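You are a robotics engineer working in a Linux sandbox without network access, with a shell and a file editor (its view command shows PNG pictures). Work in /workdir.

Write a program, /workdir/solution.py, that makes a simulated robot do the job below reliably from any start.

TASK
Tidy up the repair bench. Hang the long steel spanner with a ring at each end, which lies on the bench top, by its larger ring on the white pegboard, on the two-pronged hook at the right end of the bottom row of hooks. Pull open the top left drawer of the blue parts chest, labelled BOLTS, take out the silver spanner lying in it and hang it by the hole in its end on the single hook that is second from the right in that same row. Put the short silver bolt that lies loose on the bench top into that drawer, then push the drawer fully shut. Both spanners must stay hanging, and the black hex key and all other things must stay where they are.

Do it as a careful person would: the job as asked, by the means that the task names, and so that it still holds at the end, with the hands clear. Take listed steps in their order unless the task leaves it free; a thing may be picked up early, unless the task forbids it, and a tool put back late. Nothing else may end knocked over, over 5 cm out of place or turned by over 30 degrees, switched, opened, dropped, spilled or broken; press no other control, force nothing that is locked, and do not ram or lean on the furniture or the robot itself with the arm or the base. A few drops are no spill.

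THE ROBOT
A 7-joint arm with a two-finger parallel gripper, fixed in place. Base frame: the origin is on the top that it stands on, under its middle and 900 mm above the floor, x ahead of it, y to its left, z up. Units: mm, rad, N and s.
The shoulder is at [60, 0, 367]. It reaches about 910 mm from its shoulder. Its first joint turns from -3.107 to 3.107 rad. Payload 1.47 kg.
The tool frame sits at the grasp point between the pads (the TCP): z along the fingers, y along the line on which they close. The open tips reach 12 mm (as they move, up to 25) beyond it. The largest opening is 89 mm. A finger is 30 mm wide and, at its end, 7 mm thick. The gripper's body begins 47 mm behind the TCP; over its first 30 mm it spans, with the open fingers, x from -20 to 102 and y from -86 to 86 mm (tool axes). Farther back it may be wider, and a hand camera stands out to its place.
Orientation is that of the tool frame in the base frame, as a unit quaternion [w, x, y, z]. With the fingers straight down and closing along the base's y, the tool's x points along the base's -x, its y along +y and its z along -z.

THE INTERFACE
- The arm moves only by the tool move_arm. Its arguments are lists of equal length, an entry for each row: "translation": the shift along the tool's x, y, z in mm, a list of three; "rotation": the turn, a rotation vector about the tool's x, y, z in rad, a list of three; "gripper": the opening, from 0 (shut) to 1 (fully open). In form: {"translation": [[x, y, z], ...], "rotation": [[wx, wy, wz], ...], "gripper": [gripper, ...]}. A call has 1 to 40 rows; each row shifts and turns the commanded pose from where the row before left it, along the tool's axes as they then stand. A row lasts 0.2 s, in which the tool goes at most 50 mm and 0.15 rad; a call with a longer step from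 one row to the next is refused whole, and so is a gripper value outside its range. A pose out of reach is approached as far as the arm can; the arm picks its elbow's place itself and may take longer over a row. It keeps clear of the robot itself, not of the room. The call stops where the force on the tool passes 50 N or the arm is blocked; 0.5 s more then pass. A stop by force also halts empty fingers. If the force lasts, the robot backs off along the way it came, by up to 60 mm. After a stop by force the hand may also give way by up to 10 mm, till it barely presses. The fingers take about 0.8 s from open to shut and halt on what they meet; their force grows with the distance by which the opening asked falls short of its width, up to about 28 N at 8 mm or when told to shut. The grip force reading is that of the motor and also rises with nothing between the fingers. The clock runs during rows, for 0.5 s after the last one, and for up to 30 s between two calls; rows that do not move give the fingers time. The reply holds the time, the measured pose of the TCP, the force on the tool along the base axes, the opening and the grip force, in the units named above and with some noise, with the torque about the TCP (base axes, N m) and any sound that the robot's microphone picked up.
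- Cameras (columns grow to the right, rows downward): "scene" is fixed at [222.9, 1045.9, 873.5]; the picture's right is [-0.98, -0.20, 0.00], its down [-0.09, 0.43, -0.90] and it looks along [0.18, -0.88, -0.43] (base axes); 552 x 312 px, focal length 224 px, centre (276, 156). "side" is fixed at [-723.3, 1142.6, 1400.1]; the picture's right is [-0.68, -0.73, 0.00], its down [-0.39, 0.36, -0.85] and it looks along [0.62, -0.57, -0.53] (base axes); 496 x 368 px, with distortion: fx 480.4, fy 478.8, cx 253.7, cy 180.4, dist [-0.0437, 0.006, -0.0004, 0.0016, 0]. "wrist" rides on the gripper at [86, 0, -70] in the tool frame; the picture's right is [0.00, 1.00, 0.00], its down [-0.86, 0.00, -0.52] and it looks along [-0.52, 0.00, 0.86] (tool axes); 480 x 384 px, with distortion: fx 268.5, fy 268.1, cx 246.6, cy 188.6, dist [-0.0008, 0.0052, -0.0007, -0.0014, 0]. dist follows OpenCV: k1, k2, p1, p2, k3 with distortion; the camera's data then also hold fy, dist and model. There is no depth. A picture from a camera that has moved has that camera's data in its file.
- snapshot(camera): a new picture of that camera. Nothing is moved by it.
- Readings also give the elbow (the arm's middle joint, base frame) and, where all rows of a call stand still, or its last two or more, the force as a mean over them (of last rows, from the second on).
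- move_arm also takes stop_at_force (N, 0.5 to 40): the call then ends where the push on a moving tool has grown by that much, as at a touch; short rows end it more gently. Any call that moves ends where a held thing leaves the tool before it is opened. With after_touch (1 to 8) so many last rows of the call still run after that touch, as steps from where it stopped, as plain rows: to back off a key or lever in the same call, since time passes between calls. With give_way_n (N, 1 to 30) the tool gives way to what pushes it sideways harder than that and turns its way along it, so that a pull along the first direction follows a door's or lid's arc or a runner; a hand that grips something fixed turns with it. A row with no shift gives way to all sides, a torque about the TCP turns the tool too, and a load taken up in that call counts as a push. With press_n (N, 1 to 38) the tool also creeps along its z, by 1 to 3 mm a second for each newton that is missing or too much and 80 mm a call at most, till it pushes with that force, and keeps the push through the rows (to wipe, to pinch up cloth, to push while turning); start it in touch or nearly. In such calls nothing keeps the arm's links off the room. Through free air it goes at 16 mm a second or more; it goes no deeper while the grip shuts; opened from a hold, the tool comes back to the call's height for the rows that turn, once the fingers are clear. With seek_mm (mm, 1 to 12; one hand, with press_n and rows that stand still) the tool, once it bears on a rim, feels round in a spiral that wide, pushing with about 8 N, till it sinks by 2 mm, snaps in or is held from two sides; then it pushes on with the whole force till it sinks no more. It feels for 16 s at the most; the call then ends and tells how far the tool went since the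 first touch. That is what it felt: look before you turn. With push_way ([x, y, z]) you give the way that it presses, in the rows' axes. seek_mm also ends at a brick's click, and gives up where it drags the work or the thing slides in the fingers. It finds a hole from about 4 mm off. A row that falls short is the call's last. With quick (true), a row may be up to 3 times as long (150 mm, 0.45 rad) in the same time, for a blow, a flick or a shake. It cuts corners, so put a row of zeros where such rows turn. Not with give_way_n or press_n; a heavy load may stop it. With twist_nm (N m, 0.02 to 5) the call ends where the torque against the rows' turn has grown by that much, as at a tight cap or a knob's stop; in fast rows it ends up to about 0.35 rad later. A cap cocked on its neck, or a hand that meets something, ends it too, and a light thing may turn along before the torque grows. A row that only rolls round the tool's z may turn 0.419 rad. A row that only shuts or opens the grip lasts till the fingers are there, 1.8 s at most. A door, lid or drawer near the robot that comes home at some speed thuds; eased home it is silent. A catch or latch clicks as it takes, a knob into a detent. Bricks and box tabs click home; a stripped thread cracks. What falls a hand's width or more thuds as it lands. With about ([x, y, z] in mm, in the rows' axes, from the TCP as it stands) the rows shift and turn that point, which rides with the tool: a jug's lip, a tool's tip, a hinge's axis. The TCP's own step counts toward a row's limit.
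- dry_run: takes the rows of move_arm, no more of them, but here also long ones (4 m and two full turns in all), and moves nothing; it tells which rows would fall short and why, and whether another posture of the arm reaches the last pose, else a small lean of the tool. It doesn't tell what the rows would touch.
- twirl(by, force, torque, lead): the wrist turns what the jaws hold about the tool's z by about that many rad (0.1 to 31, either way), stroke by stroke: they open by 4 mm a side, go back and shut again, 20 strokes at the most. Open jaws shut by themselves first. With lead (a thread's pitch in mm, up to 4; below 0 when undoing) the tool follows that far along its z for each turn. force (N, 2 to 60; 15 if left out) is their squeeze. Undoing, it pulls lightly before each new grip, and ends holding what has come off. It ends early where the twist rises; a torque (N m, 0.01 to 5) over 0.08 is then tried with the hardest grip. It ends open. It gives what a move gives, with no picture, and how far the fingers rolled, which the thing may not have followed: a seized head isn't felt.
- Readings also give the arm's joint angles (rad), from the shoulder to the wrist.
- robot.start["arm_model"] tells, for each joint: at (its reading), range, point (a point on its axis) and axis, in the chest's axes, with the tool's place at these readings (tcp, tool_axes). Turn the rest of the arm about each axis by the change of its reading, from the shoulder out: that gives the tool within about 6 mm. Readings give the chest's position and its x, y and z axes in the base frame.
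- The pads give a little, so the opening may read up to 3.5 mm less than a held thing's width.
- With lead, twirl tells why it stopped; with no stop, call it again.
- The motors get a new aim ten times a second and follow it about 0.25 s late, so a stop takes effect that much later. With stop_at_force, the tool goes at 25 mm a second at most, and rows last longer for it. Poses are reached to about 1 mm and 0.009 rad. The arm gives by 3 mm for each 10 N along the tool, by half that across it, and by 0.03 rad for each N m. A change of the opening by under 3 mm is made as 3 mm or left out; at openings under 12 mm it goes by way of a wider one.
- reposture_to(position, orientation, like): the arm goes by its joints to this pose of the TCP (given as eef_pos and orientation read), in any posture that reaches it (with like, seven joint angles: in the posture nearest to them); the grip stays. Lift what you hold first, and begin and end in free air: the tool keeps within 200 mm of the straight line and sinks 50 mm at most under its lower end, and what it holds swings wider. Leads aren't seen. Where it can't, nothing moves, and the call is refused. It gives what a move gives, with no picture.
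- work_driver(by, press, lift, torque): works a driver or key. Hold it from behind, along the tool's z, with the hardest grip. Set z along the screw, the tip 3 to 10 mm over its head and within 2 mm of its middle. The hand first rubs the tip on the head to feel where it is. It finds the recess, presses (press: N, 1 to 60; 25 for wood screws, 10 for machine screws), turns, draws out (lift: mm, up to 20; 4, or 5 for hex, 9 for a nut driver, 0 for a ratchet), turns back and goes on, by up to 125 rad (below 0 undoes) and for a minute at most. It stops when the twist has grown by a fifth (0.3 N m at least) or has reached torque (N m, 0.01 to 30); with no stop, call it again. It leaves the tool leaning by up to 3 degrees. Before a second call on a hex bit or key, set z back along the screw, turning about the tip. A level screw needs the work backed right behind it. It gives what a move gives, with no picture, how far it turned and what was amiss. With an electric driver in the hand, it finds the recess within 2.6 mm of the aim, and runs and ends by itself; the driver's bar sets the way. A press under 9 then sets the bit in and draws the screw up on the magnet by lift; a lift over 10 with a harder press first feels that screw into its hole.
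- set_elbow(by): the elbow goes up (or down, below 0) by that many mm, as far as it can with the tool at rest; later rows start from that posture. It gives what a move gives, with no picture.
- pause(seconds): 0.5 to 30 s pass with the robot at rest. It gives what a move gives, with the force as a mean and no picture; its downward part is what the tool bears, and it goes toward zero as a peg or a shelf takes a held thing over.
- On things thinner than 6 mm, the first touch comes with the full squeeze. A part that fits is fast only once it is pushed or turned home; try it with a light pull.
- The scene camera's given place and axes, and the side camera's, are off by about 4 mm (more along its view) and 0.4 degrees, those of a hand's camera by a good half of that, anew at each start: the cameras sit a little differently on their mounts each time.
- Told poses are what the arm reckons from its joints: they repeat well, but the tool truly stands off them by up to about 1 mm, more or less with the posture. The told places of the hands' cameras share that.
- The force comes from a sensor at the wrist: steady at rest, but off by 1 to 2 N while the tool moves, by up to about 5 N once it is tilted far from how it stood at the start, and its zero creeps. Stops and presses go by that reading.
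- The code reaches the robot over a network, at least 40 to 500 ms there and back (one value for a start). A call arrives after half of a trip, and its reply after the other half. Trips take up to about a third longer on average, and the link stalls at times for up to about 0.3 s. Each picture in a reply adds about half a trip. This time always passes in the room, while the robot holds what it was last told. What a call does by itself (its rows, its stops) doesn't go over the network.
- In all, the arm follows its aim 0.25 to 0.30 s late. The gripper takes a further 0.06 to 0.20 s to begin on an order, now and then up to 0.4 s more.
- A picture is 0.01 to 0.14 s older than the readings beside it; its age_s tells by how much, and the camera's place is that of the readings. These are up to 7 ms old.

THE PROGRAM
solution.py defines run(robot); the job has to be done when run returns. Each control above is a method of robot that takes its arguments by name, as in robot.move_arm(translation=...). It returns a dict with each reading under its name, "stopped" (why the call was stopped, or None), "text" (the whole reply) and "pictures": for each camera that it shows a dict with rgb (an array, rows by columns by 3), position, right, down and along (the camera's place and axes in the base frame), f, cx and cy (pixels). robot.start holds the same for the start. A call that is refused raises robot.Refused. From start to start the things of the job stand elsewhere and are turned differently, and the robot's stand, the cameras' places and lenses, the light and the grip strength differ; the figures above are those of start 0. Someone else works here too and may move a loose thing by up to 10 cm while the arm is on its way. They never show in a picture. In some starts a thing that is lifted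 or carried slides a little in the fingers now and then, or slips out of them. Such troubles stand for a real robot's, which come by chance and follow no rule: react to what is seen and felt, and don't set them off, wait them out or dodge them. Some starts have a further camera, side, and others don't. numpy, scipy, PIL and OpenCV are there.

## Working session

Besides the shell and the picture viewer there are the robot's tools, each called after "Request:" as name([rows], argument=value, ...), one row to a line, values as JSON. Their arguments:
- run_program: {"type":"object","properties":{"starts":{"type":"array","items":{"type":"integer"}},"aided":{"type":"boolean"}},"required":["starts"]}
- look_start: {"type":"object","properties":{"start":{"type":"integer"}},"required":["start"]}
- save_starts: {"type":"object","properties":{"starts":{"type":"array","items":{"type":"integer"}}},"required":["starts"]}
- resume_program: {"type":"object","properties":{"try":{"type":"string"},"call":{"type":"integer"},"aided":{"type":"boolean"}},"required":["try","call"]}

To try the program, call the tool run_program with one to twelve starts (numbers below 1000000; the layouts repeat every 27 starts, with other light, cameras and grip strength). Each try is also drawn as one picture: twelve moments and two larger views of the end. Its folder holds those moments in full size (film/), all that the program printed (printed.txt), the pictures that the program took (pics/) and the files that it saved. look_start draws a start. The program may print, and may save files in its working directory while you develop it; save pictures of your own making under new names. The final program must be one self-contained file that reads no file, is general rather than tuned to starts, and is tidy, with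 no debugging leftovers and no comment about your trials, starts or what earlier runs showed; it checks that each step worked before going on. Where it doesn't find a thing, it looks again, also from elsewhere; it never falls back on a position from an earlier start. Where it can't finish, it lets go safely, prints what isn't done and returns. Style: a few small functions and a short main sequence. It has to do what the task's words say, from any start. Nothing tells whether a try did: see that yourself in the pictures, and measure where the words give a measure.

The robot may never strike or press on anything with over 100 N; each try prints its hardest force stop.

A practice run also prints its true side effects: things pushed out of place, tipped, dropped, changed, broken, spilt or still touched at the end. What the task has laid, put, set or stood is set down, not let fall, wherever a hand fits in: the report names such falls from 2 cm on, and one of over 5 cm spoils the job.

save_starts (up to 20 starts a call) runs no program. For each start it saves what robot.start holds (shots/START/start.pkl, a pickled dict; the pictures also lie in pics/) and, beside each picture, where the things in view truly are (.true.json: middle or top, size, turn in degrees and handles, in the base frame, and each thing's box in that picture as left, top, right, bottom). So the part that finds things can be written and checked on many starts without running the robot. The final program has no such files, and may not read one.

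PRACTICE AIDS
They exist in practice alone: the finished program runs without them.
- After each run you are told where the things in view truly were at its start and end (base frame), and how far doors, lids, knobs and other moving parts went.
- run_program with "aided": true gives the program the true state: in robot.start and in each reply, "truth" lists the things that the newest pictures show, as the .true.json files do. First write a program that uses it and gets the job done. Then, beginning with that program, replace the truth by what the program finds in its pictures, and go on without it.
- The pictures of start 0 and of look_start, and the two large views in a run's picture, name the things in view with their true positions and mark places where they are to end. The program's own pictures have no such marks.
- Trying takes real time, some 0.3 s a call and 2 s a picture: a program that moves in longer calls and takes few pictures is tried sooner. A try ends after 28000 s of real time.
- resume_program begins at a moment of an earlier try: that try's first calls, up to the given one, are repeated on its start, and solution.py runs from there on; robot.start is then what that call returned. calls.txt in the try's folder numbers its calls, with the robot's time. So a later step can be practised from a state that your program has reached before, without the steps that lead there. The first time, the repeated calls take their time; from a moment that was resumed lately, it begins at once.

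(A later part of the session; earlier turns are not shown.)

```bash
cd /workdir && sed -n 1,420p final.py
```

```text
import collections
import contextlib
import functools
import itertools

import cv2
import numpy as np
from scipy import ndimage
from scipy.spatial.transform import Rotation

# The furniture, in mm from the front left foot of the parts chest. Boxes are two opposite corners.
RIGHT, IN, UP = np.eye(3)
CHEST = (598, 180, 358)
BENCH = ((-730, -400), (625, 200))
BENCH_TOP = ((-730, -480, 0), (625, 200, 0))  # where things may lie, also standing out over the edge
CHEST_TOP = ((-85, -70, 358), (598, 195, 358))
ON_BENCH = [((-2, -4, 0), (600, 210, 362)),                                     # chest
            *(((x - 11, -28, 15), (x + 11, 0, 310)) for x in (104, 299, 494)),  # its knobs
            ((-765, 70, 0), (-190, 210, 125))]                                  # cartons along the wall
WALLS = [((-765, 95, 500), (80, 210, 1000)),                                    # pegboard and what is on it
         ((-3000, 197, -900), (3000, 700, 3000)), ((657, -3000, -900), (1100, 700, 3000))]
ROOM = [((-765, -405, -100), (640, 210, 5)), *ON_BENCH, *WALLS]

# The BOLTS drawer: its knob and the strokes (x, z) of its name when it is shut, and its shape when it is pulled out.
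KNOB, KNOB_WIDTH, TRAVEL = np.array([104, -25, 298.0]), 17.6, 120
LETTERS = [[(81.7, 330.9), (79.5, 333.4), (72.7, 333.4), (72.7, 321.7), (80, 321.7), (82.3, 324.7), (80, 327.8), (74, 327.8)],
           [(92.7 + 5.8 * np.cos(a), 327.6 + 6.1 * np.sin(a)) for a in np.radians(range(0, 361, 30))],
           [(103.6, 334.4), (103.6, 321.7), (112.5, 321.7)], [(112, 333.4), (124, 333.4)], [(118, 332.4), (118, 320.7)],
           [(135.5, 332), (131, 333.7), (127, 332), (128, 329), (135, 326.2), (136, 323.4), (131.5, 321.4), (127, 323.4)]]
OPEN_DRAWER = ((8, -150, 270), (200, 0, 346))
DRAWER_FLOOR = ((12, -118, 278), (196, 37, 278))
DRAWER_MOUTH = np.array([104, -59, 278.0])
DRAWER_WALLS = [((0, -130, 270), (208, -118.5, 344.5)), ((0, 37, 270), (208, 60, 344.5)),
                ((0, -130, 270), (12.5, 40, 344.5)), ((195.5, -130, 270), (208, 40, 344.5)),
                ((-2, -0.5, 353), (600, 180, 358)), ((-2, -0.5, 0), (6, 180, 358)), ((200, -0.5, 0), (600, 180, 358))]

# A hook: the middle between the bends of its prongs, how far they are to each side of it, and their length.
# A ring goes over the raised tip at one of the `tilts` to it, and is left `depth` mm behind the bend.
Hook = collections.namedtuple("Hook", "bend spread length tilts depth")
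DOUBLE_HOOK = Hook(np.array([37, 111.3, 722.4]), 11, 82, (0.4, 0.58), 25)
SINGLE_HOOK = Hook(np.array([-217, 121.4, 721.8]), 0, 72, (0.12, 0.24, 0.36), 6.5)
TIP, PRONG, ROD = np.array([0, -7.6, 18]), np.array([0, 1, -0.052]), 2.2


class Failed(Exception):
    """A step did not work."""


# ---------------------------------------------------------------- geometry

def unit(v):
    v = np.asarray(v, float)
    return v / np.linalg.norm(v, axis=-1, keepdims=True)


def frame(position, z, x):
    """The pose at `position` with this z axis, and its x axis as near to `x` as it can be."""
    z = unit(z)
    x = unit(x - z * np.dot(x, z))
    pose = np.eye(4)
    pose[:3] = np.c_[x, np.cross(z, x), z, position]
    return pose


def heading(yaw):
    return np.array([np.cos(yaw), np.sin(yaw), 0])


def yaw_of(pose):
    return np.arctan2(pose[1, 0], pose[0, 0])


def moved(pose, shift):
    pose = pose.copy()
    pose[:3, 3] += shift
    return pose


def place(pose, points):
    return np.asarray(points, float) @ pose[:3, :3].T + pose[:3, 3]


def apart(a, b):
    """How far two poses differ, in mm; a turn counts as it shows 100 mm from its axis."""
    return np.linalg.norm((a - b)[:3] * (100, 100, 100, 1), axis=0).max()


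def between(a, b, step, turn):
    """Poses from a (left out) to b, no more than `step` mm and `turn` rad apart."""
    shift = b[:3, 3] - a[:3, 3]
    spin = Rotation.from_matrix(a[:3, :3].T @ b[:3, :3]).as_rotvec()
    count = int(max(np.linalg.norm(shift) / step, np.linalg.norm(spin) / turn)) + 1
    poses = [moved(a, shift * (k + 1) / count) for k in range(count)]
    for k, pose in enumerate(poses):
        pose[:3, :3] = a[:3, :3] @ Rotation.from_rotvec(spin * (k + 1) / count).as_matrix()
    return poses


def box_distance(points, boxes):
    """The signed distance of each point from the nearest box."""
    boxes = np.asarray(boxes)
    gap = np.maximum(boxes[:, 0] - points[..., None, :], points[..., None, :] - boxes[:, 1])
    return (np.linalg.norm(np.maximum(gap, 0), axis=-1) + np.minimum(gap.max(-1), 0)).min(-1)


# ---------------------------------------------------------------- arm model and planning

STAND = [((-145, -140, 0), (145, 225, 102)), ((-150, 120, 0), (-80, 195, 890)), ((-110, 85, 785), (-5, 195, 895))]
HAND_BALLS = np.array([(0, 0, -250, 50), (0, 0, -190, 47), (0, 0, -135, 52), (0, 35, -85, 40), (0, -35, -85, 40),
                       (0, 50, -40, 30), (0, -50, -40, 30), (0, 35, 0, 25), (0, -35, 0, 25), (88, 0, -78, 28)], float)


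def length(path):
    return np.linalg.norm(np.diff(path, axis=0), axis=1).sum()


class Arm:
    """Kinematics of the arm, for many postures at once, and its distance from what is around it."""

    def __init__(self, start):
        model, origin = start["arm_model"], np.array(start["chest position"])
        self.at, self.axes = np.array(model["at"]), unit(model["axis"])
        self.points = np.array(model["point"]) + origin
        self.low, self.high = np.array(model["range"]).T
        self.low[[3, 5]] = 0.65, 0.2  # the elbow and the wrist stay a little bent
        self.tool = frame(model["tcp"] + origin, model["tool_axes"][2], model["tool_axes"][0])
        self.random = np.random.default_rng(0)

    def forward(self, q):
        """The tool poses, and the points and axes of the joints."""
        turn, shift = np.tile(np.eye(3), (len(q), 1, 1)), np.zeros((len(q), 3))
        points, axes = [], []
        for point, axis, angle in zip(self.points, self.axes, (q - self.at).T):
            points.append(turn @ point + shift)
            axes.append(turn @ axis)
            skew, angle = np.cross(np.eye(3), axis), angle[:, None, None]
            turn = turn @ (np.eye(3) + np.sin(angle) * skew + (1 - np.cos(angle)) * skew @ skew)
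            shift = points[-1] - turn @ point
        tool = np.tile(np.eye(4), (len(q), 1, 1))
        tool[:, :3, :3], tool[:, :3, 3] = turn @ self.tool[:3, :3], turn @ self.tool[:3, 3] + shift
        return tool, np.stack(points, 1), np.stack(axes, 1)

    def inverse(self, pose, q, rounds):
        """Postures near q that reach the pose, and which of them do."""
        for _ in range(rounds):
            tool, points, axes = self.forward(q)
            spin = Rotation.from_matrix(pose[:3, :3] @ tool[:, :3, :3].transpose(0, 2, 1)).as_rotvec()
            error = np.c_[(pose[:3, 3] - tool[:, :3, 3]) / 300, spin]
            jac = np.concatenate([np.cross(axes, tool[:, None, :3, 3] - points) / 300, axes], 2)
            step = (jac @ np.linalg.solve(jac.transpose(0, 2, 1) @ jac + 1e-3 * np.eye(6), error[..., None]))[..., 0]
            q = np.clip(q + step / np.maximum(1, np.abs(step).max(1, keepdims=True) / 0.4), self.low + 0.03, self.high - 0.03)
        return q, np.abs(error).max(1) < 0.003

    def balls(self, q, hand):
        """Centres and radii of balls that cover the column (4), upper arm (5), forearm (6) and hand."""
        tool, p, a = self.forward(q)
        p, a = p.transpose(1, 0, 2), a.transpose(1, 0, 2)
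        links = [(p[0] - UP * depth, 58) for depth in (0, 80, 160, 230)]
        links += [(p[1] + 70 * a[1] + 35 * a[2], 72), (p[1] + 30 * a[1] + 130 * a[2], 60), (p[1] + 205 * a[2], 55),
                  (p[3] + 5 * a[3], 60), (p[3] - 75 * a[3], 62), (p[4] - 265 * a[4] - 65 * a[3], 62),
                  (p[4] - 230 * a[4], 58), (p[4] - 160 * a[4], 52), (p[4] - 80 * a[4] - 35 * a[5], 52),
                  (p[4] - 50 * a[5], 48), (p[4] + 15 * a[5], 52)]
        in_hand = hand[:, :3] @ tool[:, :3, :3].transpose(0, 2, 1) + tool[:, None, :3, 3]
        centres = np.concatenate([np.stack([centre for centre, _ in links], 1), in_hand], 1)
        return centres, np.r_[[radius for _, radius in links], hand[:, 3]]

    def clearance(self, q, room, hand):
        """How far (mm) each posture keeps from the room, the stand and the arm itself, and a load from the bench's edge."""
        centres, radii = self.balls(q, hand)
        to_room, boxes = room
        gaps = [box_distance(place(to_room, centres[:, 7:]), boxes) - radii[7:],
                box_distance(centres[:, 5:], STAND) - radii[5:] + 15,
                place(to_room, centres[:, 15 + len(HAND_BALLS):])[..., 1] - BENCH[0][1]]
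        for near, far in ((slice(0, 7), slice(12, None)), (slice(7, 11), slice(17, None))):
            distances = np.linalg.norm(centres[:, near, None] - centres[:, None, far], axis=-1)
            gaps.append((distances - radii[near, None] - radii[far]).min(1) + 15)
        return np.concatenate(gaps, 1).min(1)

    def elbow_height(self, q):
        """How far the elbow is over the tool, or over a good height. Under that, joint moves stray from what is asked."""
        tool, points, _ = self.forward(q)
        return points[:, 3, 2] - np.minimum(tool[:, 2, 3], 570)

    def safety(self, q, room, hand):
        """Two margins for each posture, both good from 35 on."""
        return np.c_[self.clearance(q, room, hand), 35 + self.elbow_height(q)]

    def prospect(self, q, poses, room):
        """For each posture, the least clearance on its way through the poses; zero where it does not get through."""
        score, alive = np.full(len(q), 70.0), np.arange(len(q))
        for pose in [poses[0]] + [p for a, b in zip(poses, poses[1:]) for p in between(a, b, 25, 0.15)]:
            if len(q):
                q, good = self.inverse(pose, q, 4)
                spare = np.minimum(q - self.low, self.high - q).min(1)
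                score[alive] = np.minimum.reduce([score[alive], self.clearance(q, room, HAND_BALLS[:3]), 200 * spare]) * good
                q, alive = q[score[alive] > 0], alive[score[alive] > 0]
        return score

    def postures(self, poses, now, room, hand):
        """The best postures, with their scores, for the first pose from which the arm can go on through the others."""
        seeds = self.random.uniform(self.low, self.high, (300, 7))
        seeds[:60] = now + self.random.normal(0, 0.5, (60, 7))
        seeds[0] = now
        q, good = self.inverse(poses[0], seeds, 50)
        safety = self.safety(q, room, hand).min(1) * good
        q, safety = q[safety > 10], safety[safety > 10]
        score = np.minimum(safety, self.prospect(q, poses, room))
        merit = score - 8 * np.linalg.norm(q - now, axis=1)
        return [(merit[k], q[k]) for k in np.argsort(-merit) if score[k] > 10][:3]

    def route(self, start, goal, room, hand, margin):
        """Postures from start to goal between which the joints can move straight and keep the margin, or None."""
        ends = np.array([start, goal])
        at_ends = self.safety(ends, room, hand)

        def free(a, b):
            q = np.linspace(a, b, int(np.abs(b - a).max() / 0.05) + 2)
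            from_ends = np.abs(q[:, None] - ends).max(2, keepdims=True)
            return (self.safety(q, room, hand) > np.minimum(margin, (at_ends - 3 + 25 * from_ends).min(1))).all()

        def shortened(path):
            rest, path = np.concatenate([np.linspace(a, b, 6)[1:] for a, b in zip(path, path[1:])]), path[:1]
            while len(rest):
                far = next((k for k in range(len(rest) - 1, 0, -1) if free(path[-1], rest[k])), 0)
                path, rest = path + [rest[far]], rest[far + 1:]
            return path

        if free(start, goal):
            return [start, goal]
        trees, found = ([[start]], [[goal]]), []
        for attempt in range(400):
            tree, other = trees[attempt % 2], trees[1 - attempt % 2]
            aim = start + self.random.random() * (goal - start) + self.random.normal(0, 0.3 + attempt / 200, 7)
            aim = np.clip(aim, self.low + 0.15, self.high - 0.15)
            branch, link = (min(t, key=lambda path: np.linalg.norm(path[-1] - aim)) for t in (tree, other))
            if free(branch[-1], aim):
                tree.append(branch + [aim])
                if free(aim, link[-1]):
                    found.append((tree[-1] + link[::-1])[::1 - 2 * (attempt % 2)])
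            if len(found) > 3:
                break
        return shortened(shortened(min(found, key=length)[::-1])[::-1]) if found else None

    def stages(self, a, b):
        """Postures from a (left out) to b, between which the tool goes nearly straight."""
        first, middle, last = self.forward(np.array([a, (a + b) / 2, b]))[0][:, :3, 3]
        bulge, sag = np.linalg.norm(middle - (first + last) / 2), min(first[2], last[2]) - middle[2]
        if np.abs(b - a).max() < 1 and bulge < 90 and sag < 25:
            return [b]
        return self.stages(a, (a + b) / 2) + self.stages((a + b) / 2, b)

# ---------------------------------------------------------------- pictures

class View:
    """A picture, and where the points of one frame (`origin`, a pose in the base frame) fall in it."""

    def __init__(self, picture, origin):
        left, _, right = np.linalg.svd([picture["right"], picture["down"], picture["along"]])
        self.axes = left @ right @ origin[:3, :3]
        self.eye = place(np.linalg.inv(origin), picture["position"])
        self.focal = np.array([picture["f"], picture.get("fy", picture["f"])])
        self.centre = np.array([picture["cx"], picture["cy"]]) - 0.5
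        self.dist = picture.get("dist", np.zeros(5))
        self.rgb = np.asarray(picture["rgb"], np.float32)
        self.fields = {}

    def project(self, points):
        x, y, depth = np.moveaxis(((points - self.eye) @ self.axes.T).astype(np.float32), -1, 0)
        x, y = (np.clip(v / np.maximum(depth, 1), -2, 2) for v in (x, y))
        k1, k2, p1, p2, k3 = map(float, self.dist)
        r = x * x + y * y
        gain = 1 + r * (k1 + r * (k2 + r * k3)) + 2 * (p1 * y + p2 * x)
        return (np.stack([x * gain + p2 * r, y * gain + p1 * r], -1) * self.focal + self.centre).astype(np.float32)

    def sample(self, image, points):
        """The image's values at points (rows, columns, 3); zero outside the picture."""
        return cv2.remap(image, self.project(points), None, cv2.INTER_LINEAR)

    def fit(self, pieces, blur):
        """How well each outline (outlines, pieces, 2 ends, 3) lies on edges: a value for each piece, 1 at best."""
        if blur not in self.fields:
            self.fields[blur] = edge_field(self.rgb, blur)
        ends = self.project(pieces)
        field = cv2.remap(self.fields[blur], (ends[:, :, 0] + ends[:, :, 1]) / 2, None, cv2.INTER_LINEAR)
        return (field * doubled(ends[:, :, 1] - ends[:, :, 0])).sum(-1)


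def doubled(way):
    """The direction of a line as (cos, sin) of twice its angle, the same for both of its senses."""
    x, y = way[..., 0], way[..., 1]
    return np.stack([x * x - y * y, 2 * x * y], -1) / (x * x + y * y + 1e-9)[..., None]


def edge_field(rgb, blur):
    """The doubled direction of the edges, weighted by a strength that levels off."""
    level = cv2.GaussianBlur(np.sqrt(rgb + 4), (0, 0), 0.7)
    dx, dy = cv2.Sobel(level, -1, 1, 0) / 8, cv2.Sobel(level, -1, 0, 1) / 8
    power = (dx * dx + dy * dy).mean(-1)
    field = np.dstack([(dy * dy - dx * dx).mean(-1), -2 * (dx * dy).mean(-1)]) / ((power + 0.012) ** 0.78)[..., None]
    return cv2.GaussianBlur(field, (0, 0), blur) if blur else field


def polyline(corners, step):
    """A line through the corners, cut into short pieces."""
    corners = np.asarray(corners, float)
    runs = [np.linspace(a, b, int(np.linalg.norm(b - a) / step) + 2) for a, b in zip(corners, corners[1:])]
    return np.concatenate([np.stack([run[:-1], run[1:]], 1) for run in runs])


def circle(x, radius, z, first=0, last=360):
    angles = np.radians(np.linspace(first, last, int(np.radians(last - first) * radius / 1.3) + 2))
    return np.c_[x + radius * np.cos(angles), radius * np.sin(angles), np.full(len(angles), z)]


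def posed(pose, changes):
    """The pose after each change: a shift and a rotation vector, in the pose's own axes."""
    poses = np.tile(np.eye(4), (len(changes), 1, 1))
    poses[:, :3, :3], poses[:, :3, 3] = Rotation.from_rotvec(changes[:, 3:]).as_matrix(), changes[:, :3]
    return pose @ poses


def refine(views, outline, pose, spread, trials=1500):
    """The pose, within about `spread` (3 shifts, 3 turns) of the given one, where the outline best meets the edges."""
    random, outlines = np.random.default_rng(0), [outline(view, pose) for view in views]

    def score(changes, blur):
        poses = posed(pose, changes).astype(np.float32)
        return np.concatenate([view.fit((pieces.reshape(-1, 3).astype(np.float32) @ poses[:, :3, :3].transpose(0, 2, 1)
                                         + poses[:, None, :3, 3]).reshape(len(poses), -1, 2, 3), blur)
                               for view, pieces in zip(views, outlines)], 1).mean(1)

    spread = np.asarray(spread, float)
    best = random.uniform(-1, 1, (trials, 6)) * spread
    for blur in (3, 2, 2, 1, 1, 1, 0, 0, 0, 0):
        elite = best[np.argsort(-score(best, blur))[:20]]
        steps = elite[random.integers(20, size=400)] - elite[random.integers(20, size=400)]
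        steps = steps * random.random((400, 1)) + random.normal(0, 0.005 + 0.015 * blur, (400, 6)) * spread
        best = np.clip(np.r_[np.zeros((1, 6)), elite, elite[random.integers(20, size=400)] + steps], -1.3 * spread, 1.3 * spread)
    scores = score(best, 0)
    return posed(pose, best[[scores.argmax()]])[0], scores.max()


def flat_map(view, image, height, xs, ys):
    """The image as it lies on the level plane at that height, over a grid."""
    return view.sample(image, np.dstack([*np.meshgrid(xs, ys), np.full((len(ys), len(xs)), height)]))


def warmth(view):
    """High on wood, near zero on grey and below zero on blue."""
    red, _, blue = cv2.split(cv2.GaussianBlur(view.rgb, (0, 0), 0.8))
    return (red - blue) / (red + blue + 15)


def bare(view):
    """Near one where the picture shows anything but wood."""
    return np.clip((0.34 - warmth(view)) * 7, 0, 1)


def locate_bench(pictures):
    """The rough pose of the chest's front left foot, from where its blue top and the wooden bench top show."""
    cell, grid = 15, np.arange(-1500, 1501, 15.0)
    views = [View(picture, np.eye(4)) for picture in pictures]
    blue = sum(flat_map(v, np.clip((-warmth(v) - 0.1) * 12, -0.5, 1), CHEST[2], grid, grid) for v in views)
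    wood = sum(flat_map(v, np.clip((warmth(v) - 0.3) * 12, -0.5, 1), 0, grid, grid) for v in views)
    x, y = np.meshgrid(*[np.arange(-66, 67) * cell] * 2)
    best = (-np.inf, None)
    for yaw in np.radians(np.arange(0, 360, 3)):
        right, back = x * np.cos(yaw) + y * np.sin(yaw), y * np.cos(yaw) - x * np.sin(yaw)
        score = 0
        for image, low, high, rim in ((blue, (0, 0), CHEST[:2], 45), (wood, BENCH[0], BENCH[1], 90)):
            outside = np.maximum.reduce([low[0] - right, right - high[0], low[1] - back, back - high[1]])
            inner, outer = outside < 0, (outside >= 0) & (outside < rim)
            template = inner / inner.sum() - 0.5 * outer / outer.sum()
            score = score + cv2.filter2D(image, -1, template.astype(np.float32), borderType=cv2.BORDER_CONSTANT)
        score[np.hypot(*np.meshgrid(grid, grid)) > 1000] = -np.inf
        row, column = np.unravel_index(score.argmax(), score.shape)
        if score[row, column] > best[0]:
            best = score[row, column], frame((grid[column], grid[row], 0), UP, np.array([np.cos(yaw), np.sin(yaw), 0]))
    return best[1]


def finger_outline(opening):
    y = opening / 2
    one = np.r_[polyline([(15.7, y + 7.2, -3), (15.7, y + 7.2, 9)], 0.9), polyline([(15.7, y + 6, 10), (15.7, y + 2, 10)], 0.3),
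                polyline([(12, y, 10.6), (-12, y, 10.6)], 1.8), polyline([(-14.1, y, 9), (-14.1, y, -22)], 2.3)]
    return np.r_[one, one * [1, -1, 1]]


def chest_outline(view, pose):
    """The edges of the chest that the camera can see, and those of the bench top."""
    eye, size = place(np.linalg.inv(pose), view.eye), np.array(CHEST)
    corners = [np.array(c) for c in itertools.product((0, 1), repeat=3)]
    lines = [polyline([a * size, b * size], 12) for a, b in itertools.combinations(corners, 2) if np.abs(a - b).sum() == 1
             and ((a == b) & np.where(a == 1, eye > size, eye < 0)).any()]
    (left, front), (right, back) = BENCH
    return np.concatenate(lines + [polyline([(0, back, 0), (left, back, 0), (left, front, 0), (right, front, 0), (right, 0, 0)], 30)])


def rod_outline(view, pose, rods, radius):
    """The two sides of each straight rod, as the camera sees them."""
    eye, sides = place(np.linalg.inv(pose), view.eye), []
    for a, b, step in rods:
        aside = radius * unit(np.cross(np.subtract(b, a), a - eye))
        sides += [polyline([a + sign * aside, b + sign * aside], step) for sign in (1, -1)]
    return np.concatenate(sides)


def hook_outline(view, pose, hook):
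    bends = np.outer(np.unique((-hook.spread, hook.spread)), RIGHT)
    return rod_outline(view, pose, [rod for b in bends for rod in ((b + TIP, b, 1.5), (b, b + hook.length * PRONG, 4))], ROD)


def front_outline(view, pose):
    """The label and the knob of the top left drawer."""
    label = polyline([(59.3, -2, 317), (148.7, -2, 317), (148.7, -2, 339), (59.3, -2, 339), (59.3, -2, 317)], 4)
    return np.r_[label, polyline(circle(0, 8.8, 0)[:, [0, 2, 1]] + KNOB, 4), rod_outline(view, pose, [(KNOB, KNOB + 20 * IN, 2)], 8.8)]


def drawer_outline(view, pose):
    strokes = [(a, b, 2.5) for line in LETTERS for a, b in itertools.pairwise(np.insert(line, 1, -2, axis=1))]
```

```bash
cd /workdir && sed -n 420,900p final.py
```

```text
    strokes = [(a, b, 2.5) for line in LETTERS for a, b in itertools.pairwise(np.insert(line, 1, -2, axis=1))]
    return np.r_[front_outline(view, pose), rod_outline(view, pose, strokes, 1.3)]


def corner_outline(view, pose):
    """The chest's top left corner, with the drawer under the top left one."""
    edges = [polyline([(-1, 0, 150), (-1, 0, 358), (250, 0, 358)], 5), polyline([(10, 0, 353.5), (250, 0, 353.5)], 5)]
    return np.concatenate(edges + [front_outline(view, pose) - 90 * UP])

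# ---------------------------------------------------------------- loose things

def mirrored(*parts):
    """The closed loop that has these points on one side of the x axis."""
    side = np.concatenate(parts)
    return np.r_[side, side[::-1] * [1, -1, 1], side[:1]]


def in_drawer(pose):
    return DRAWER_MOUTH[2] < pose[2, 3] < CHEST[2]


def on_chest(pose):
    return pose[2, 3] > CHEST[2]


class Thing:
    """A long flat thing that lies along -x from the middle of its ring (or head), `rest` mm above what bears it.

    Its `holds` tell where it can be taken: how far along it, the hand's turn (or half a turn more), its width and a merit.
    Its `rims`, if it has any, are a line that it covers and one that it leaves bare only when it lies the right way round.
    """

    def __init__(self, name, rest, holds, loops, rims=()):
        self.name, self.rest, self.holds, self.loops, self.rims = name, rest, holds, loops, rims
        self.width = holds[0][2]
        self.pieces = np.concatenate([polyline(loop, 2.5) for loop in loops])
        self.middle = RIGHT * (loops[0][:, 0].min() + loops[0][:, 0].max()) / 2
        self.reach, self.hole = np.ptp(loops[0][:, 0]) / 2, max(loop[0, 0] for loop in loops[1:] or loops)

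    def under(self, pose, along):
        """The point of the ground under the thing, so far along it."""
        return place(pose, (-along, 0, -self.rest))

    def lying(self, point, yaw):
        """Its pose with its middle over that point of the ground."""
        return frame(point + self.rest * UP - self.middle[0] * heading(yaw), UP, heading(yaw))

    def outline(self, view, pose):
        """The pieces of the outline that the chest's top does not hide."""
        points = place(pose, self.pieces[:, 0])
        depth = (points + (view.eye - points) * (CHEST[2] - points[:, 2:]) / (view.eye[2] - points[:, 2:]))[:, 1]
        return self.pieces[depth < -2] if in_drawer(pose) and (depth < -2).mean() > 0.3 else self.pieces

    def template(self, yaw, cell):
        """What the edges' directions and the share of bare metal are around the thing's middle."""
        half, turn = int(self.reach / cell) + 6, Rotation.from_rotvec(yaw * UP).as_matrix()[:2] / cell
        image = np.zeros((2 * half + 1, 2 * half + 1, 3), np.float32)
        ends = (self.pieces - self.middle) @ turn.T + half
        column, row = np.int32(np.round(ends.mean(1))).T
        np.add.at(image[..., :2], (row, column), doubled(ends[:, 1] - ends[:, 0]) / len(ends))
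        loops = [np.int32(16 * ((loop - self.middle) @ turn.T + half)) for loop in self.loops]
        inside = cv2.fillPoly(np.zeros(image.shape[:2], np.uint8), loops, 1, shift=4)
        around = cv2.dilate(inside, np.ones((7, 7), np.uint8)) - inside
        image[..., 2] = inside / inside.sum() - around / around.sum()
        return image


RING_SPANNER = Thing("ring spanner", 3, [(80 + shift, 0, 12, -abs(shift) / 8) for shift in range(-42, 43, 14)], [
    mirrored(circle(0, 18, 0, 0, 160), [(-17, 5.8, 2), (-144, 5.8, 2)], circle(-160, 17, 0, 22, 180)),
    circle(0, 12, 0), circle(-160, 11, 0)], rims=[mirrored(circle(0, radius, 0, 40, 140)) for radius in (18, 12)])
SILVER_SPANNER = Thing("silver spanner", 5, [(76 + shift, 0, 13, -abs(shift) / 8) for shift in range(-36, 37, 6)], [
    mirrored(circle(0, 10.6, 4, 0, 135), [(-10, 7.3, 2), (-20, 6.3, 2), (-40, 5.8, 2), (-70, 6.2, 2), (-100, 6.8, 2),
                                          (-120, 7.5, 2), (-133, 9, 2)], circle(-149, 14.8, 2, 42, 140)),
    circle(0, 7, 4)])
BOLT = Thing("bolt", 9, [(23, 0, 9, 0), (15, np.pi / 2, 37, -10)], [
    mirrored([(3.2, 8.4, 3), (-3.2, 8.4, 3), (-3.2, 4.1, 0), (-33.5, 4.1, -4)])],
    rims=[mirrored(circle(x, 6.5, z, 70, 110)) for x, z in ((0, 3), (-30, -3))])


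def clutter(view, thing, pose):
    """A function that tells for which share of some points the view shows something else than the thing on the bench."""
    outline = [np.int32(view.project(place(pose, thing.loops[0])))]
    free = cv2.polylines(cv2.fillPoly(1 - bare(view) * (not on_chest(pose)), outline, 1), outline, True, 1, 5)
    return lambda ground, xs, ys: 1 - view.sample(free, place(ground, np.dstack(np.meshgrid(xs, ys, [0])))).mean()


def candidates(view, thing, surface, count):
    """The poses on a level surface (two opposite corners) that look most like the thing, with their scores."""
    cell, (low, high) = 2.0, np.array(surface, float)
    xs, ys = (np.arange(low[k] - 10, high[k] + 10, cell) for k in (0, 1))
    level = low[2] + thing.rest
    rgb = flat_map(view, view.rgb, level, xs, ys)
    seen = cv2.erode(flat_map(view, np.ones_like(view.rgb[..., 0]), level, xs, ys), np.ones((5, 5), np.uint8))
    metal = flat_map(view, bare(view), level, xs, ys)
    image = np.dstack([edge_field(rgb, 0.8) * seen[..., None], np.where(seen > 0.9, metal, 0.5)])
    best, yaws = np.full(seen.shape, -1.0), np.zeros(seen.shape)
    for yaw in np.linspace(0, 2 * np.pi, int(1.5 * thing.reach), endpoint=False):
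        template = thing.template(yaw, cell)
        score = sum(cv2.filter2D(image[..., k], -1, template[..., k], borderType=cv2.BORDER_REPLICATE) for k in range(3))
        margin = thing.reach * np.abs([np.cos(yaw), np.sin(yaw)]) - 4
        score[:, (xs < low[0] + margin[0]) | (xs > high[0] - margin[0])] = -1
        score[(ys < low[1] + margin[1]) | (ys > high[1] - margin[1])] = -1
        yaws[score > best], best = yaw, np.maximum(best, score)
    rows, columns = np.nonzero(best == ndimage.maximum_filter(best, 15))
    found = []
    for k in np.argsort(-best[rows, columns])[:count]:
        row, column = rows[k], columns[k]
        found.append((thing.lying(np.array([xs[column], ys[row], low[2]]), yaws[row, column]), best[row, column]))
    return found


def fit_thing(view, thing, pose, near):
    """The pose, within about `near` mm of the given one, where the thing fits the picture best, and its score."""
    return refine([view], thing.outline, pose, (near, near, 0, 0, 0, min(0.3, 1.5 * near / thing.reach)), 600)


def either_way(view, thing, pose, near):
    """The fits of the thing both ways round, the likelier first."""
    def doubt(fit):
        colours = [view.sample(np.abs(warmth(view)), place(fit[0], [rim])).mean() for rim in thing.rims]
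        return -np.diff(colours).sum() - 0.2 * fit[1]

    return sorted((fit_thing(view, thing, start, near) for start in (pose, pose @ frame(2 * thing.middle, UP, -RIGHT))), key=doubt)


def shows_smaller_ring(view, pose):
    """Whether a close view shows the ring spanner's smaller ring where its larger one should be."""
    def score(*radii):
        ring = np.concatenate([polyline(circle(0, radius, 0, -150, 150), 2) for radius in radii])
        return refine([view], lambda *_: ring, pose, (3, 2, 0, 0, 0, 0), 300)[1]

    return score(11.4, 17) > score(12.6, 18.4)


# ---------------------------------------------------------------- grasps

# A way to straddle a thing, close on its `width` and go `onward`. A stroke closes only that far, on its way to an `end`.
Grip = collections.namedtuple("Grip", "merit tool opening width end onward", defaults=(None, None, ()))

# A thing that is out of reach is dragged toward an open place. The hand's roll and lean for that, in degrees.
OPEN_BENCH, OPEN_CHEST_TOP = np.array([-30, -220, 0]), np.array([110, 45, CHEST[2]])
DRAG_SLANTS = (0, 20), (0, 35), (90, 35), (-90, 35), (180, 35), (180, 50)
COMPASS = np.array([heading(yaw) for yaw in np.radians(range(0, 360, 45))])

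# A spanner that lies flat can only be nipped with the finger tips. To be held firmly, it is laid with its ring so far
# out over an edge, and taken again so far from its ring.
OVERHANG, DEEP_HOLD = 61, 38

# A point on an edge, the way out over it, the height at which a spanner is brought there, and the hand's way to free air.
Edge = collections.namedtuple("Edge", "point outward height away")
CHEST_EDGE = Edge((0, 25, CHEST[2]), -RIGHT, 10, (-130, -100, 60))
BENCH_EDGES = [Edge((x, BENCH[0][1] - 4, 0), -IN, height, (0, 140, 60)) for x in range(-210, 211, 15) for height in (35, 140)]


def tip_depth(opening):
    """How far the finger tips reach beyond the TCP: they swing out as they close."""
    return np.sqrt(55 ** 2 - (opening / 2 - 9) ** 2) - 30


@functools.cache
def hand_points(opening):
    """Points along the outer edges of the fingers, their links, the gripper's body and the camera."""
    y, tip, swing = opening / 2, tip_depth(opening), np.arcsin((opening / 2 - 9) / 55) + 0.463
    knuckle = 35 + 55.5 * np.sin(swing), 55.5 * np.cos(swing) - 91
    lines = [[(15, y, tip), (15, y + 7, tip), (15, y + 7, tip - 36), (15, y, tip - 60)],
             [(7, y + 14, tip - 10), (7, y + 16, tip - 41), (7, y + 34, tip - 59), (7, *knuckle), (7, 50, knuckle[1] - 24)]]
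    lines += [np.multiply(line, (-1, 1, 1)) for line in lines]
    lines += [[(-20, 0, -47), (-20, 43, -47), (-14, 50, -50), (20, 50, -50), (27, 43, -47), (27, 0, -47)],
              [(-20, 45, -47), (-27, 45, -110)], [(27, 45, -47), (32, 45, -110)], [(-30, 20, -83), (-56, 20, -83), (-56, 20, -120)],
              [(40, 6, -120), (74, 14, -78), (97, 14, -63), (110, 14, -84)]]
    side = np.concatenate([polyline(line, 6)[:, 0] for line in lines] + [[line[-1] for line in lines]])
    return np.r_[side, side * [1, -1, 1]]


def pinch(point, yaw, lean, opening):
    """The tool pose that has the finger tips just over the ground on both sides of a point on it.

    The tool's x points to `yaw`, and the hand leans by `lean` toward its camera.
    """
    way, slope = heading(yaw), np.tan(abs(lean))
    tool = frame(point + UP, -UP * np.cos(lean) - way * np.sin(lean), way)
    corner = np.copysign(15, lean), 0, tip_depth(opening)
    ahead = np.copysign(min(30, 5 / (slope + 1e-9)) - 5 * slope, lean) / 2
    return moved(tool, way * ahead - tool[:3, :3] @ corner)


def backed(tool, distance):
    return moved(tool, -distance * tool[:3, 2])


def gaps(poses, points, boxes):
    """For each pose, how far the points that ride with it keep from the boxes."""
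    poses = np.float32(poses)
    return box_distance(np.float32(points) @ poses[:, :3, :3].transpose(0, 2, 1) + poses[:, None, :3, 3], np.float32(boxes)).min(1)


def path_gap(poses, points, boxes):
    return gaps([p for a, b in zip(poses, poses[1:]) for p in between(a, b, 7, 0.07)], points, boxes).min()


def roomy(grips, boxes, least, count):
    """The best of the grips that leave the hand room to come in along its axis."""
    kept = []
    for grip in sorted(grips, key=lambda grip: -grip.merit):
        if len(kept) >= count and grip.merit + 10 < kept[count - 1].merit:
            break
        if gaps([grip.tool], hand_points(grip.opening), boxes)[0] > least:
            gap = path_gap([backed(grip.tool, 100), grip.tool], hand_points(grip.opening), boxes)
            if gap > least:
                kept = sorted(kept + [grip._replace(merit=grip.merit + min(gap, 10))], key=lambda grip: -grip.merit)
    return kept[:count]


def pinches(thing, pose, spares, leans):
    return [Grip(merit + 0.2 * spare - 20 * abs(lean),
                 pinch(thing.under(pose, along), yaw_of(pose) + turn + flip, lean, width + spare), width + spare, width)
            for (along, turn, width, merit), flip, spare, lean in itertools.product(thing.holds, (0, np.pi), spares, np.radians(leans))]


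def drags(thing, pose, shift):
    """Strokes that press on a thing with the lowest edge of the shut finger tips, and draw it along."""
    options = []
    for along, way, (roll, lean) in itertools.product((0, -0.4, 0.4), COMPASS, np.radians(DRAG_SLANTS)):
        top = place(pose, thing.middle + (along * thing.reach, 0, 2))
        tool = frame(top, -UP * np.cos(lean) - way * np.sin(lean), way) @ frame((0, 0, 0), UP, heading(roll))
        tool = moved(tool, -tool[:3, :3] @ (heading(-roll) * (15, 7, 0) + tip_depth(0) * UP))
        options.append(Grip(5 * way @ unit(shift) - 15 * abs(along) - 5 * lean - 80, tool, 0, 0, moved(tool, shift)))
    return options


def way_into_open(thing, pose, cluttered, boxes):
    """The shift that brings a thing nearer to the open middle of the top it lies on, and not onto anything else."""
    ground = frame(thing.under(pose, -thing.middle[0]), UP, pose[:3, 0])
    goal = (OPEN_CHEST_TOP if on_chest(pose) else OPEN_BENCH) - ground[:3, 3]

    def cost(shift):
        path = [moved(pose, shift / 4), moved(pose, shift)]
        crossed = sum(cluttered(moved(ground, shift * share), np.arange(-1, 1, 0.03) * thing.reach, np.arange(-20, 21, 3))
                      for share in (0.4, 0.7, 1, 1.2))
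        return np.linalg.norm(goal - shift) + 300 * crossed + 5 * max(0, 10 - path_gap(path, thing.loops[0], boxes))

    return min([*35 * COMPASS, *70 * COMPASS], key=cost)


def open_grips(thing, pose, cluttered, origin, boxes):
    """Grips on a thing that lies in the open and, for want of those, drags; all clear of what stands and lies beside it."""
    def clear(grips):
        for grip in grips:
            ground = place(grip.tool, (0, 0, tip_depth(grip.opening))) * (1, 1, 0) + thing.under(pose, 0) * UP
            beside = cluttered(frame(ground, UP, grip.tool[:3, 0]), np.arange(-18, 19, 2),
                               np.outer((1, -1), np.arange(-6, 12) + grip.opening / 2))
            gap = path_gap(origin @ [backed(grip.tool, 100), grip.tool], hand_points(grip.opening), STAND)
            if gap > 2 and box_distance(ground - 10 * UP, ROOM) < -7:
                yield grip._replace(merit=grip.merit - 200 * beside - max(0, 25 - gap) / 2)

    grips = [grip for lean in range(-36, 37, 12) for grip in roomy(clear(pinches(thing, pose, (20, 10), [lean])), boxes, 3, 6)]
    return grips + roomy(clear(drags(thing, pose, way_into_open(thing, pose, cluttered, boxes))), boxes, 3, 40)


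def twists(thing, pose):
    """Strokes that straddle a spanner slantwise and close part way, which turns it onto the drawer's diagonal."""
    yaw, options = yaw_of(pose), []
    for opening, lean in itertools.product((40, 52, 64, 76, 88), np.radians(range(-40, 41, 4))):
        slope, angles = np.tan(abs(lean)) + 1e-9, np.radians(np.arange(75))
        skew = angles[opening * np.cos(angles) - min(30, 8 / slope + 8 * slope) * np.sin(angles) > thing.width + 9].max()
        for turn, flip, offset in itertools.product((skew, -skew), (0, np.pi), (14, 20, 26)):
            ring, way = heading(yaw + turn), yaw + turn + flip
            spare = np.arcsin(abs(ring[1])) - 0.82
            narrow = round((thing.width + 30 * np.sin(spare)) / np.cos(spare) + 3.5)
            offset = -offset * np.sign(ring[1])
            if spare > 0 and narrow < opening:
                first = pinch(thing.under(pose, -thing.middle[0] - offset), way, lean, opening)
                last = pinch(DRAWER_MOUTH + (offset * ring[0], 4, 0), way, 0, narrow)
                merit = -6 * abs(lean) - 0.2 * abs(abs(offset) - 20)
                options.append(Grip(merit - 30, first, opening, narrow, last))
    return options


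def drawer_grips(thing, pose):
    """Grips on a spanner in the drawer and, for want of those, strokes that move it to a better place."""
    strokes, depth = twists(thing, pose), place(pose, thing.middle)[1] - DRAWER_MOUTH[1]
    if depth > 10:
        strokes += drags(thing, pose, -depth * IN)
    return (roomy(pinches(thing, pose, [13], range(-24, 25, 4)), DRAWER_WALLS, 4.5, 16)
            + (roomy(strokes, DRAWER_WALLS, 4.5, 6) or roomy(strokes, DRAWER_WALLS, 2, 6)))


def sweep(first, stroke):
    """The poses of a stroke, which keep the finger tips level while the fingers close. Shut ones press down."""
    poses = between(first, stroke.end, apart(first, stroke.end) / 24, 0.03)
    tips = [place(pose, hand_points(round(opening)))[:, 2].min()
            for pose, opening in zip([first] + poses, np.linspace(stroke.opening, stroke.width, len(poses) + 1))]
    return [moved(pose, UP * (tips[0] - tip + (0.5 if stroke.width else -4))) for pose, tip in zip(poses, tips[1:])]


def way_out_of_drawer(thing, held, tool):
    """Tool poses that lift the held thing and turn it across the drawer, under the opening."""
    yaw = yaw_of(tool @ held)
    across = np.pi * np.round(yaw / np.pi)
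    body, paths = place(held, thing.loops[0]), []
    for slant, lift, share in itertools.product((0.2, 0.35), (8, 20, 32), (0, 0.15, 0.35)):
        way = heading(across + np.clip(yaw - across, -slant, slant))
        last = frame(DRAWER_MOUTH + 50 * UP - thing.middle[0] * way, UP, way) @ np.linalg.inv(held)
        paths.append([tool, moved(tool, lift * UP + share * (last - tool)[:3, 3] * [1, 1, 0]), last, moved(last, 45 * UP)])
    return max(paths, key=lambda path: min(path_gap(path, hand_points(thing.width), DRAWER_WALLS) - 3,
                                           path_gap(path, body, DRAWER_WALLS)))[:-1]


def hovering(thing, pose, edge):
    """Poses that take a spanner low over a top till it is just over the edge. It is turned where it cannot fall off."""
    last = frame(edge.point + OVERHANG * edge.outward + (thing.rest + 7) * UP, UP, edge.outward)
    inside = moved(last, -85 * edge.outward)
    turned = moved(inside, (edge.height - 7) * UP)
    lifted = moved(pose, UP * (turned - pose)[2, 3])
    return [lifted, moved(lifted, place(turned, thing.middle) - place(lifted, thing.middle)), turned, inside, last]


def free_edge(thing, pose, cluttered, origin):
    """The place on the bench's edge to which a spanner is best brought."""
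    def cost(edge):
        path, body = hovering(thing, pose, edge), thing.loops[0]
        gap = min(path_gap(path, body, ON_BENCH), path_gap(origin @ path, body, STAND))
        beside = cluttered(moved(np.eye(4), edge.point), np.arange(-36, 37, 3), np.arange(15, 220, 3))
        return abs(edge.point[0] - OPEN_BENCH[0]) + edge.height + 4000 * beside + 20 * max(0, 25 - gap)

    return min(BENCH_EDGES, key=cost)


def way_to_edge(thing, held, tool, edge):
    """The tool poses that take the held spanner to the edge, and then two that take the hand to free air."""
    path = way_out_of_drawer(thing, held, tool) if in_drawer(tool @ held) else [tool]
    path = path[1:] + list(hovering(thing, path[-1] @ held, edge) @ np.linalg.inv(held))
    return path + [backed(path[-1], 35), moved(backed(path[-1], 35), edge.away)]


def deep_grip(pose, edge, lean):
    """Tool poses that bring the middle of the pads from free air to the end of a spanner that stands out over the edge."""
    way = pose[:3, 0]
    tool = backed(frame(place(pose, (-DEEP_HOLD, 0, 0)), -UP * np.cos(lean) - way * np.sin(lean), way), 7)
    above = moved(backed(tool, 35), 20 * UP - 15 * edge.outward)
    return [moved(above, edge.away), above, backed(tool, 35), tool]


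# ---------------------------------------------------------------- the robot

class Bot:
    """The robot, moved in the frame of the chest, with what it knows of the drawer and of the thing in its hand."""

    def __init__(self, robot):
        self.robot, self.arm, self.origin = robot, Arm(robot.start), np.eye(4)
        self.drawer, self.way_out = 0, []
        self.thing = self.taken = self.held = None  # what the hand holds, and its pose in the hand at first and now
        self.read(robot.start)
        self.asked, fingers = self.opening, finger_outline(self.opening)
        view = View(robot.start["pictures"]["wrist"], self.tool)
        self.lens = -refine([view], lambda *_: fingers, np.eye(4), (8, 6, 8, 0, 0, 0.01))[0][:3, 3]

    @property
    def pose(self):
        return np.linalg.inv(self.origin) @ self.tool

    @property
    def boxes(self):
        return ROOM + [OPEN_DRAWER] * bool(self.drawer > 10)

    def read(self, reply):
        """Take in a reply, and tell whether its call ran to the end."""
        self.tool = np.eye(4)
        self.tool[:3] = np.c_[Rotation.from_quat(np.roll(reply["orientation"], -1)).as_matrix(), reply["eef_pos"]]
        self.joints, self.opening = np.array(reply["joint angles"]), reply["opening"]
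        if self.thing and self.opening < 4:
            lost, self.thing = self.thing, None
            raise Failed(f"the {lost.name} slipped out of the fingers")
        return not reply.get("stopped")

    def picture(self):
        """A picture of the hand's camera, whose place is corrected by where the fingers show in it."""
        picture = dict(self.robot.snapshot(camera="wrist")["pictures"]["wrist"])
        picture["position"] = picture["position"] + self.tool[:3, :3] @ self.lens
        return picture

    def view(self):
        return View(self.picture(), self.origin)

    def grip(self, opening):
        self.asked = opening
        self.read(self.robot.move_arm(translation=[[0, 0, 0]], rotation=[[0, 0, 0]], gripper=[min(opening / 89, 1)]))

    def release(self, opening):
        self.thing = None
        self.grip(opening)

    def move(self, *poses, step=45, force=None, opening=None):
        """Go through the poses in rows of `step` mm, but only up to a touch of `force`. Tell whether none came."""
        path = [self.pose]
        for pose in poses:
            path += between(path[-1], pose, step, min(0.14, step / 50))
        rows = [np.linalg.inv(a) @ b for a, b in zip(path, path[1:] + path[-1:])]
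        openings = np.interp(np.arange(len(rows)), (-1, len(rows) - 2), (self.asked, opening or self.asked))
        self.asked = openings[-1]
        for k in range(0, len(rows), 40):
            part = np.array(rows[k:k + 40])
            if not self.read(self.robot.move_arm(
                    translation=part[:, :3, 3].tolist(), rotation=Rotation.from_matrix(part[:, :3, :3]).as_rotvec().tolist(),
                    gripper=np.minimum(openings[k:k + 40] / 89, 1).tolist(), **({"stop_at_force": force} if force else {}))):
                return False
        return True

    def go(self, *poses, **how):
        """A move that has to arrive."""
        if not self.move(*poses, **how) or apart(self.pose, poses[-1]) > 6:
            raise Failed("the hand did not get where it should")

    def touch(self, pose, way, force):
        """Feel along `way` for something that is expected at the pose, and tell how far beyond it that was."""
        if self.move(moved(pose, -7 * way), step=15, force=8) and self.move(moved(pose, 9 * way), step=1, force=force):
            raise Failed("the hand felt nothing where it should")
        return (self.pose - pose)[:3, 3] @ way

    def back_out(self, gently=True):
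        """Return to free air, from wherever on the way out the hand is."""
        if self.way_out:
            nearest = np.argmin([apart(pose, self.pose) for pose in self.way_out])
            self.go(*self.way_out[nearest:], step=25, force=15 if gently else None)
        self.way_out = []

    def travel(self, options, merits=0, boxes=None):
        """Go to the first pose of one option, in a posture that reaches its other poses too, and return its number.

        `boxes` are what the arm has to keep clear of at those poses, if that is not all that stands there now.
        """
        self.back_out()
        room, hand, merits = (np.linalg.inv(self.origin), self.boxes), HAND_BALLS, np.zeros(len(options)) + merits
        ahead, options = (room[0], boxes or self.boxes), [self.origin @ np.array(poses) for poses in options]
        if self.thing:
            along = np.outer(np.linspace(0, 2, 5), self.thing.middle)
            hand = np.r_[hand, np.c_[place(self.held, along), np.full(5, 22)]]
        for margin in (35, 30, 24, 16):
            goals = ((score + merit, number, posture) for number, (poses, merit) in enumerate(zip(options, merits))
                     for score, posture in self.arm.postures(poses, self.joints, ahead, hand))
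            goals = sorted(itertools.islice(goals, 30), key=lambda goal: -goal[0])
            if not goals:
                break
            best = (-np.inf, None, None)
            for score, number, posture in goals[:8]:
                path = score > best[0] and self.arm.route(self.joints, posture, room, hand, margin)
                if path:
                    detour = length(path) - length([path[0], path[-1]])
                    best = max(best, (score - 12 * detour, number, path), key=lambda choice: choice[0])
            _, number, path = best
            if path and self.follow(path, options[number][0]) and self.arm.prospect(self.joints[None], options[number], ahead) > 5:
                return number
            if path:
                merits[number] -= 20
        raise Failed("the arm found no way")

    def follow(self, path, last):
        """Take the joints along a path that ends at the tool pose `last`; tell whether they kept to it.

        Plain rows do that where the elbow follows by itself; elsewhere the arm is told its posture.
        """
        stages = [q for a, b in zip(path, path[1:]) for q in self.arm.stages(a, b)]
        for posture in stages:
            tools, by_itself = self.arm.forward(np.linspace(self.joints, posture, 6)[1:])[0], self.joints[None]
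            if posture is stages[-1]:
                tools[-1] = last
            for tool in tools:
                by_itself = self.arm.inverse(tool, by_itself, 5)[0]
            free = None
            if np.abs(by_itself - posture).max() > 0.06 and self.arm.elbow_height(posture[None]) > -30:
                turn = np.roll(Rotation.from_matrix(tools[-1, :3, :3]).as_quat(), 1)
                with contextlib.suppress(self.robot.Refused):
                    free = self.read(self.robot.reposture_to(position=tools[-1, :3, 3].tolist(),
                                                             orientation=turn.tolist(), like=posture.tolist()))
            if free is None:
                free = self.move(*np.linalg.inv(self.origin) @ tools, step=35)
            if not free or apart(self.tool, tools[-1]) > 8 or np.abs(self.joints - posture).max() > 0.3:
                return False
        return True
```

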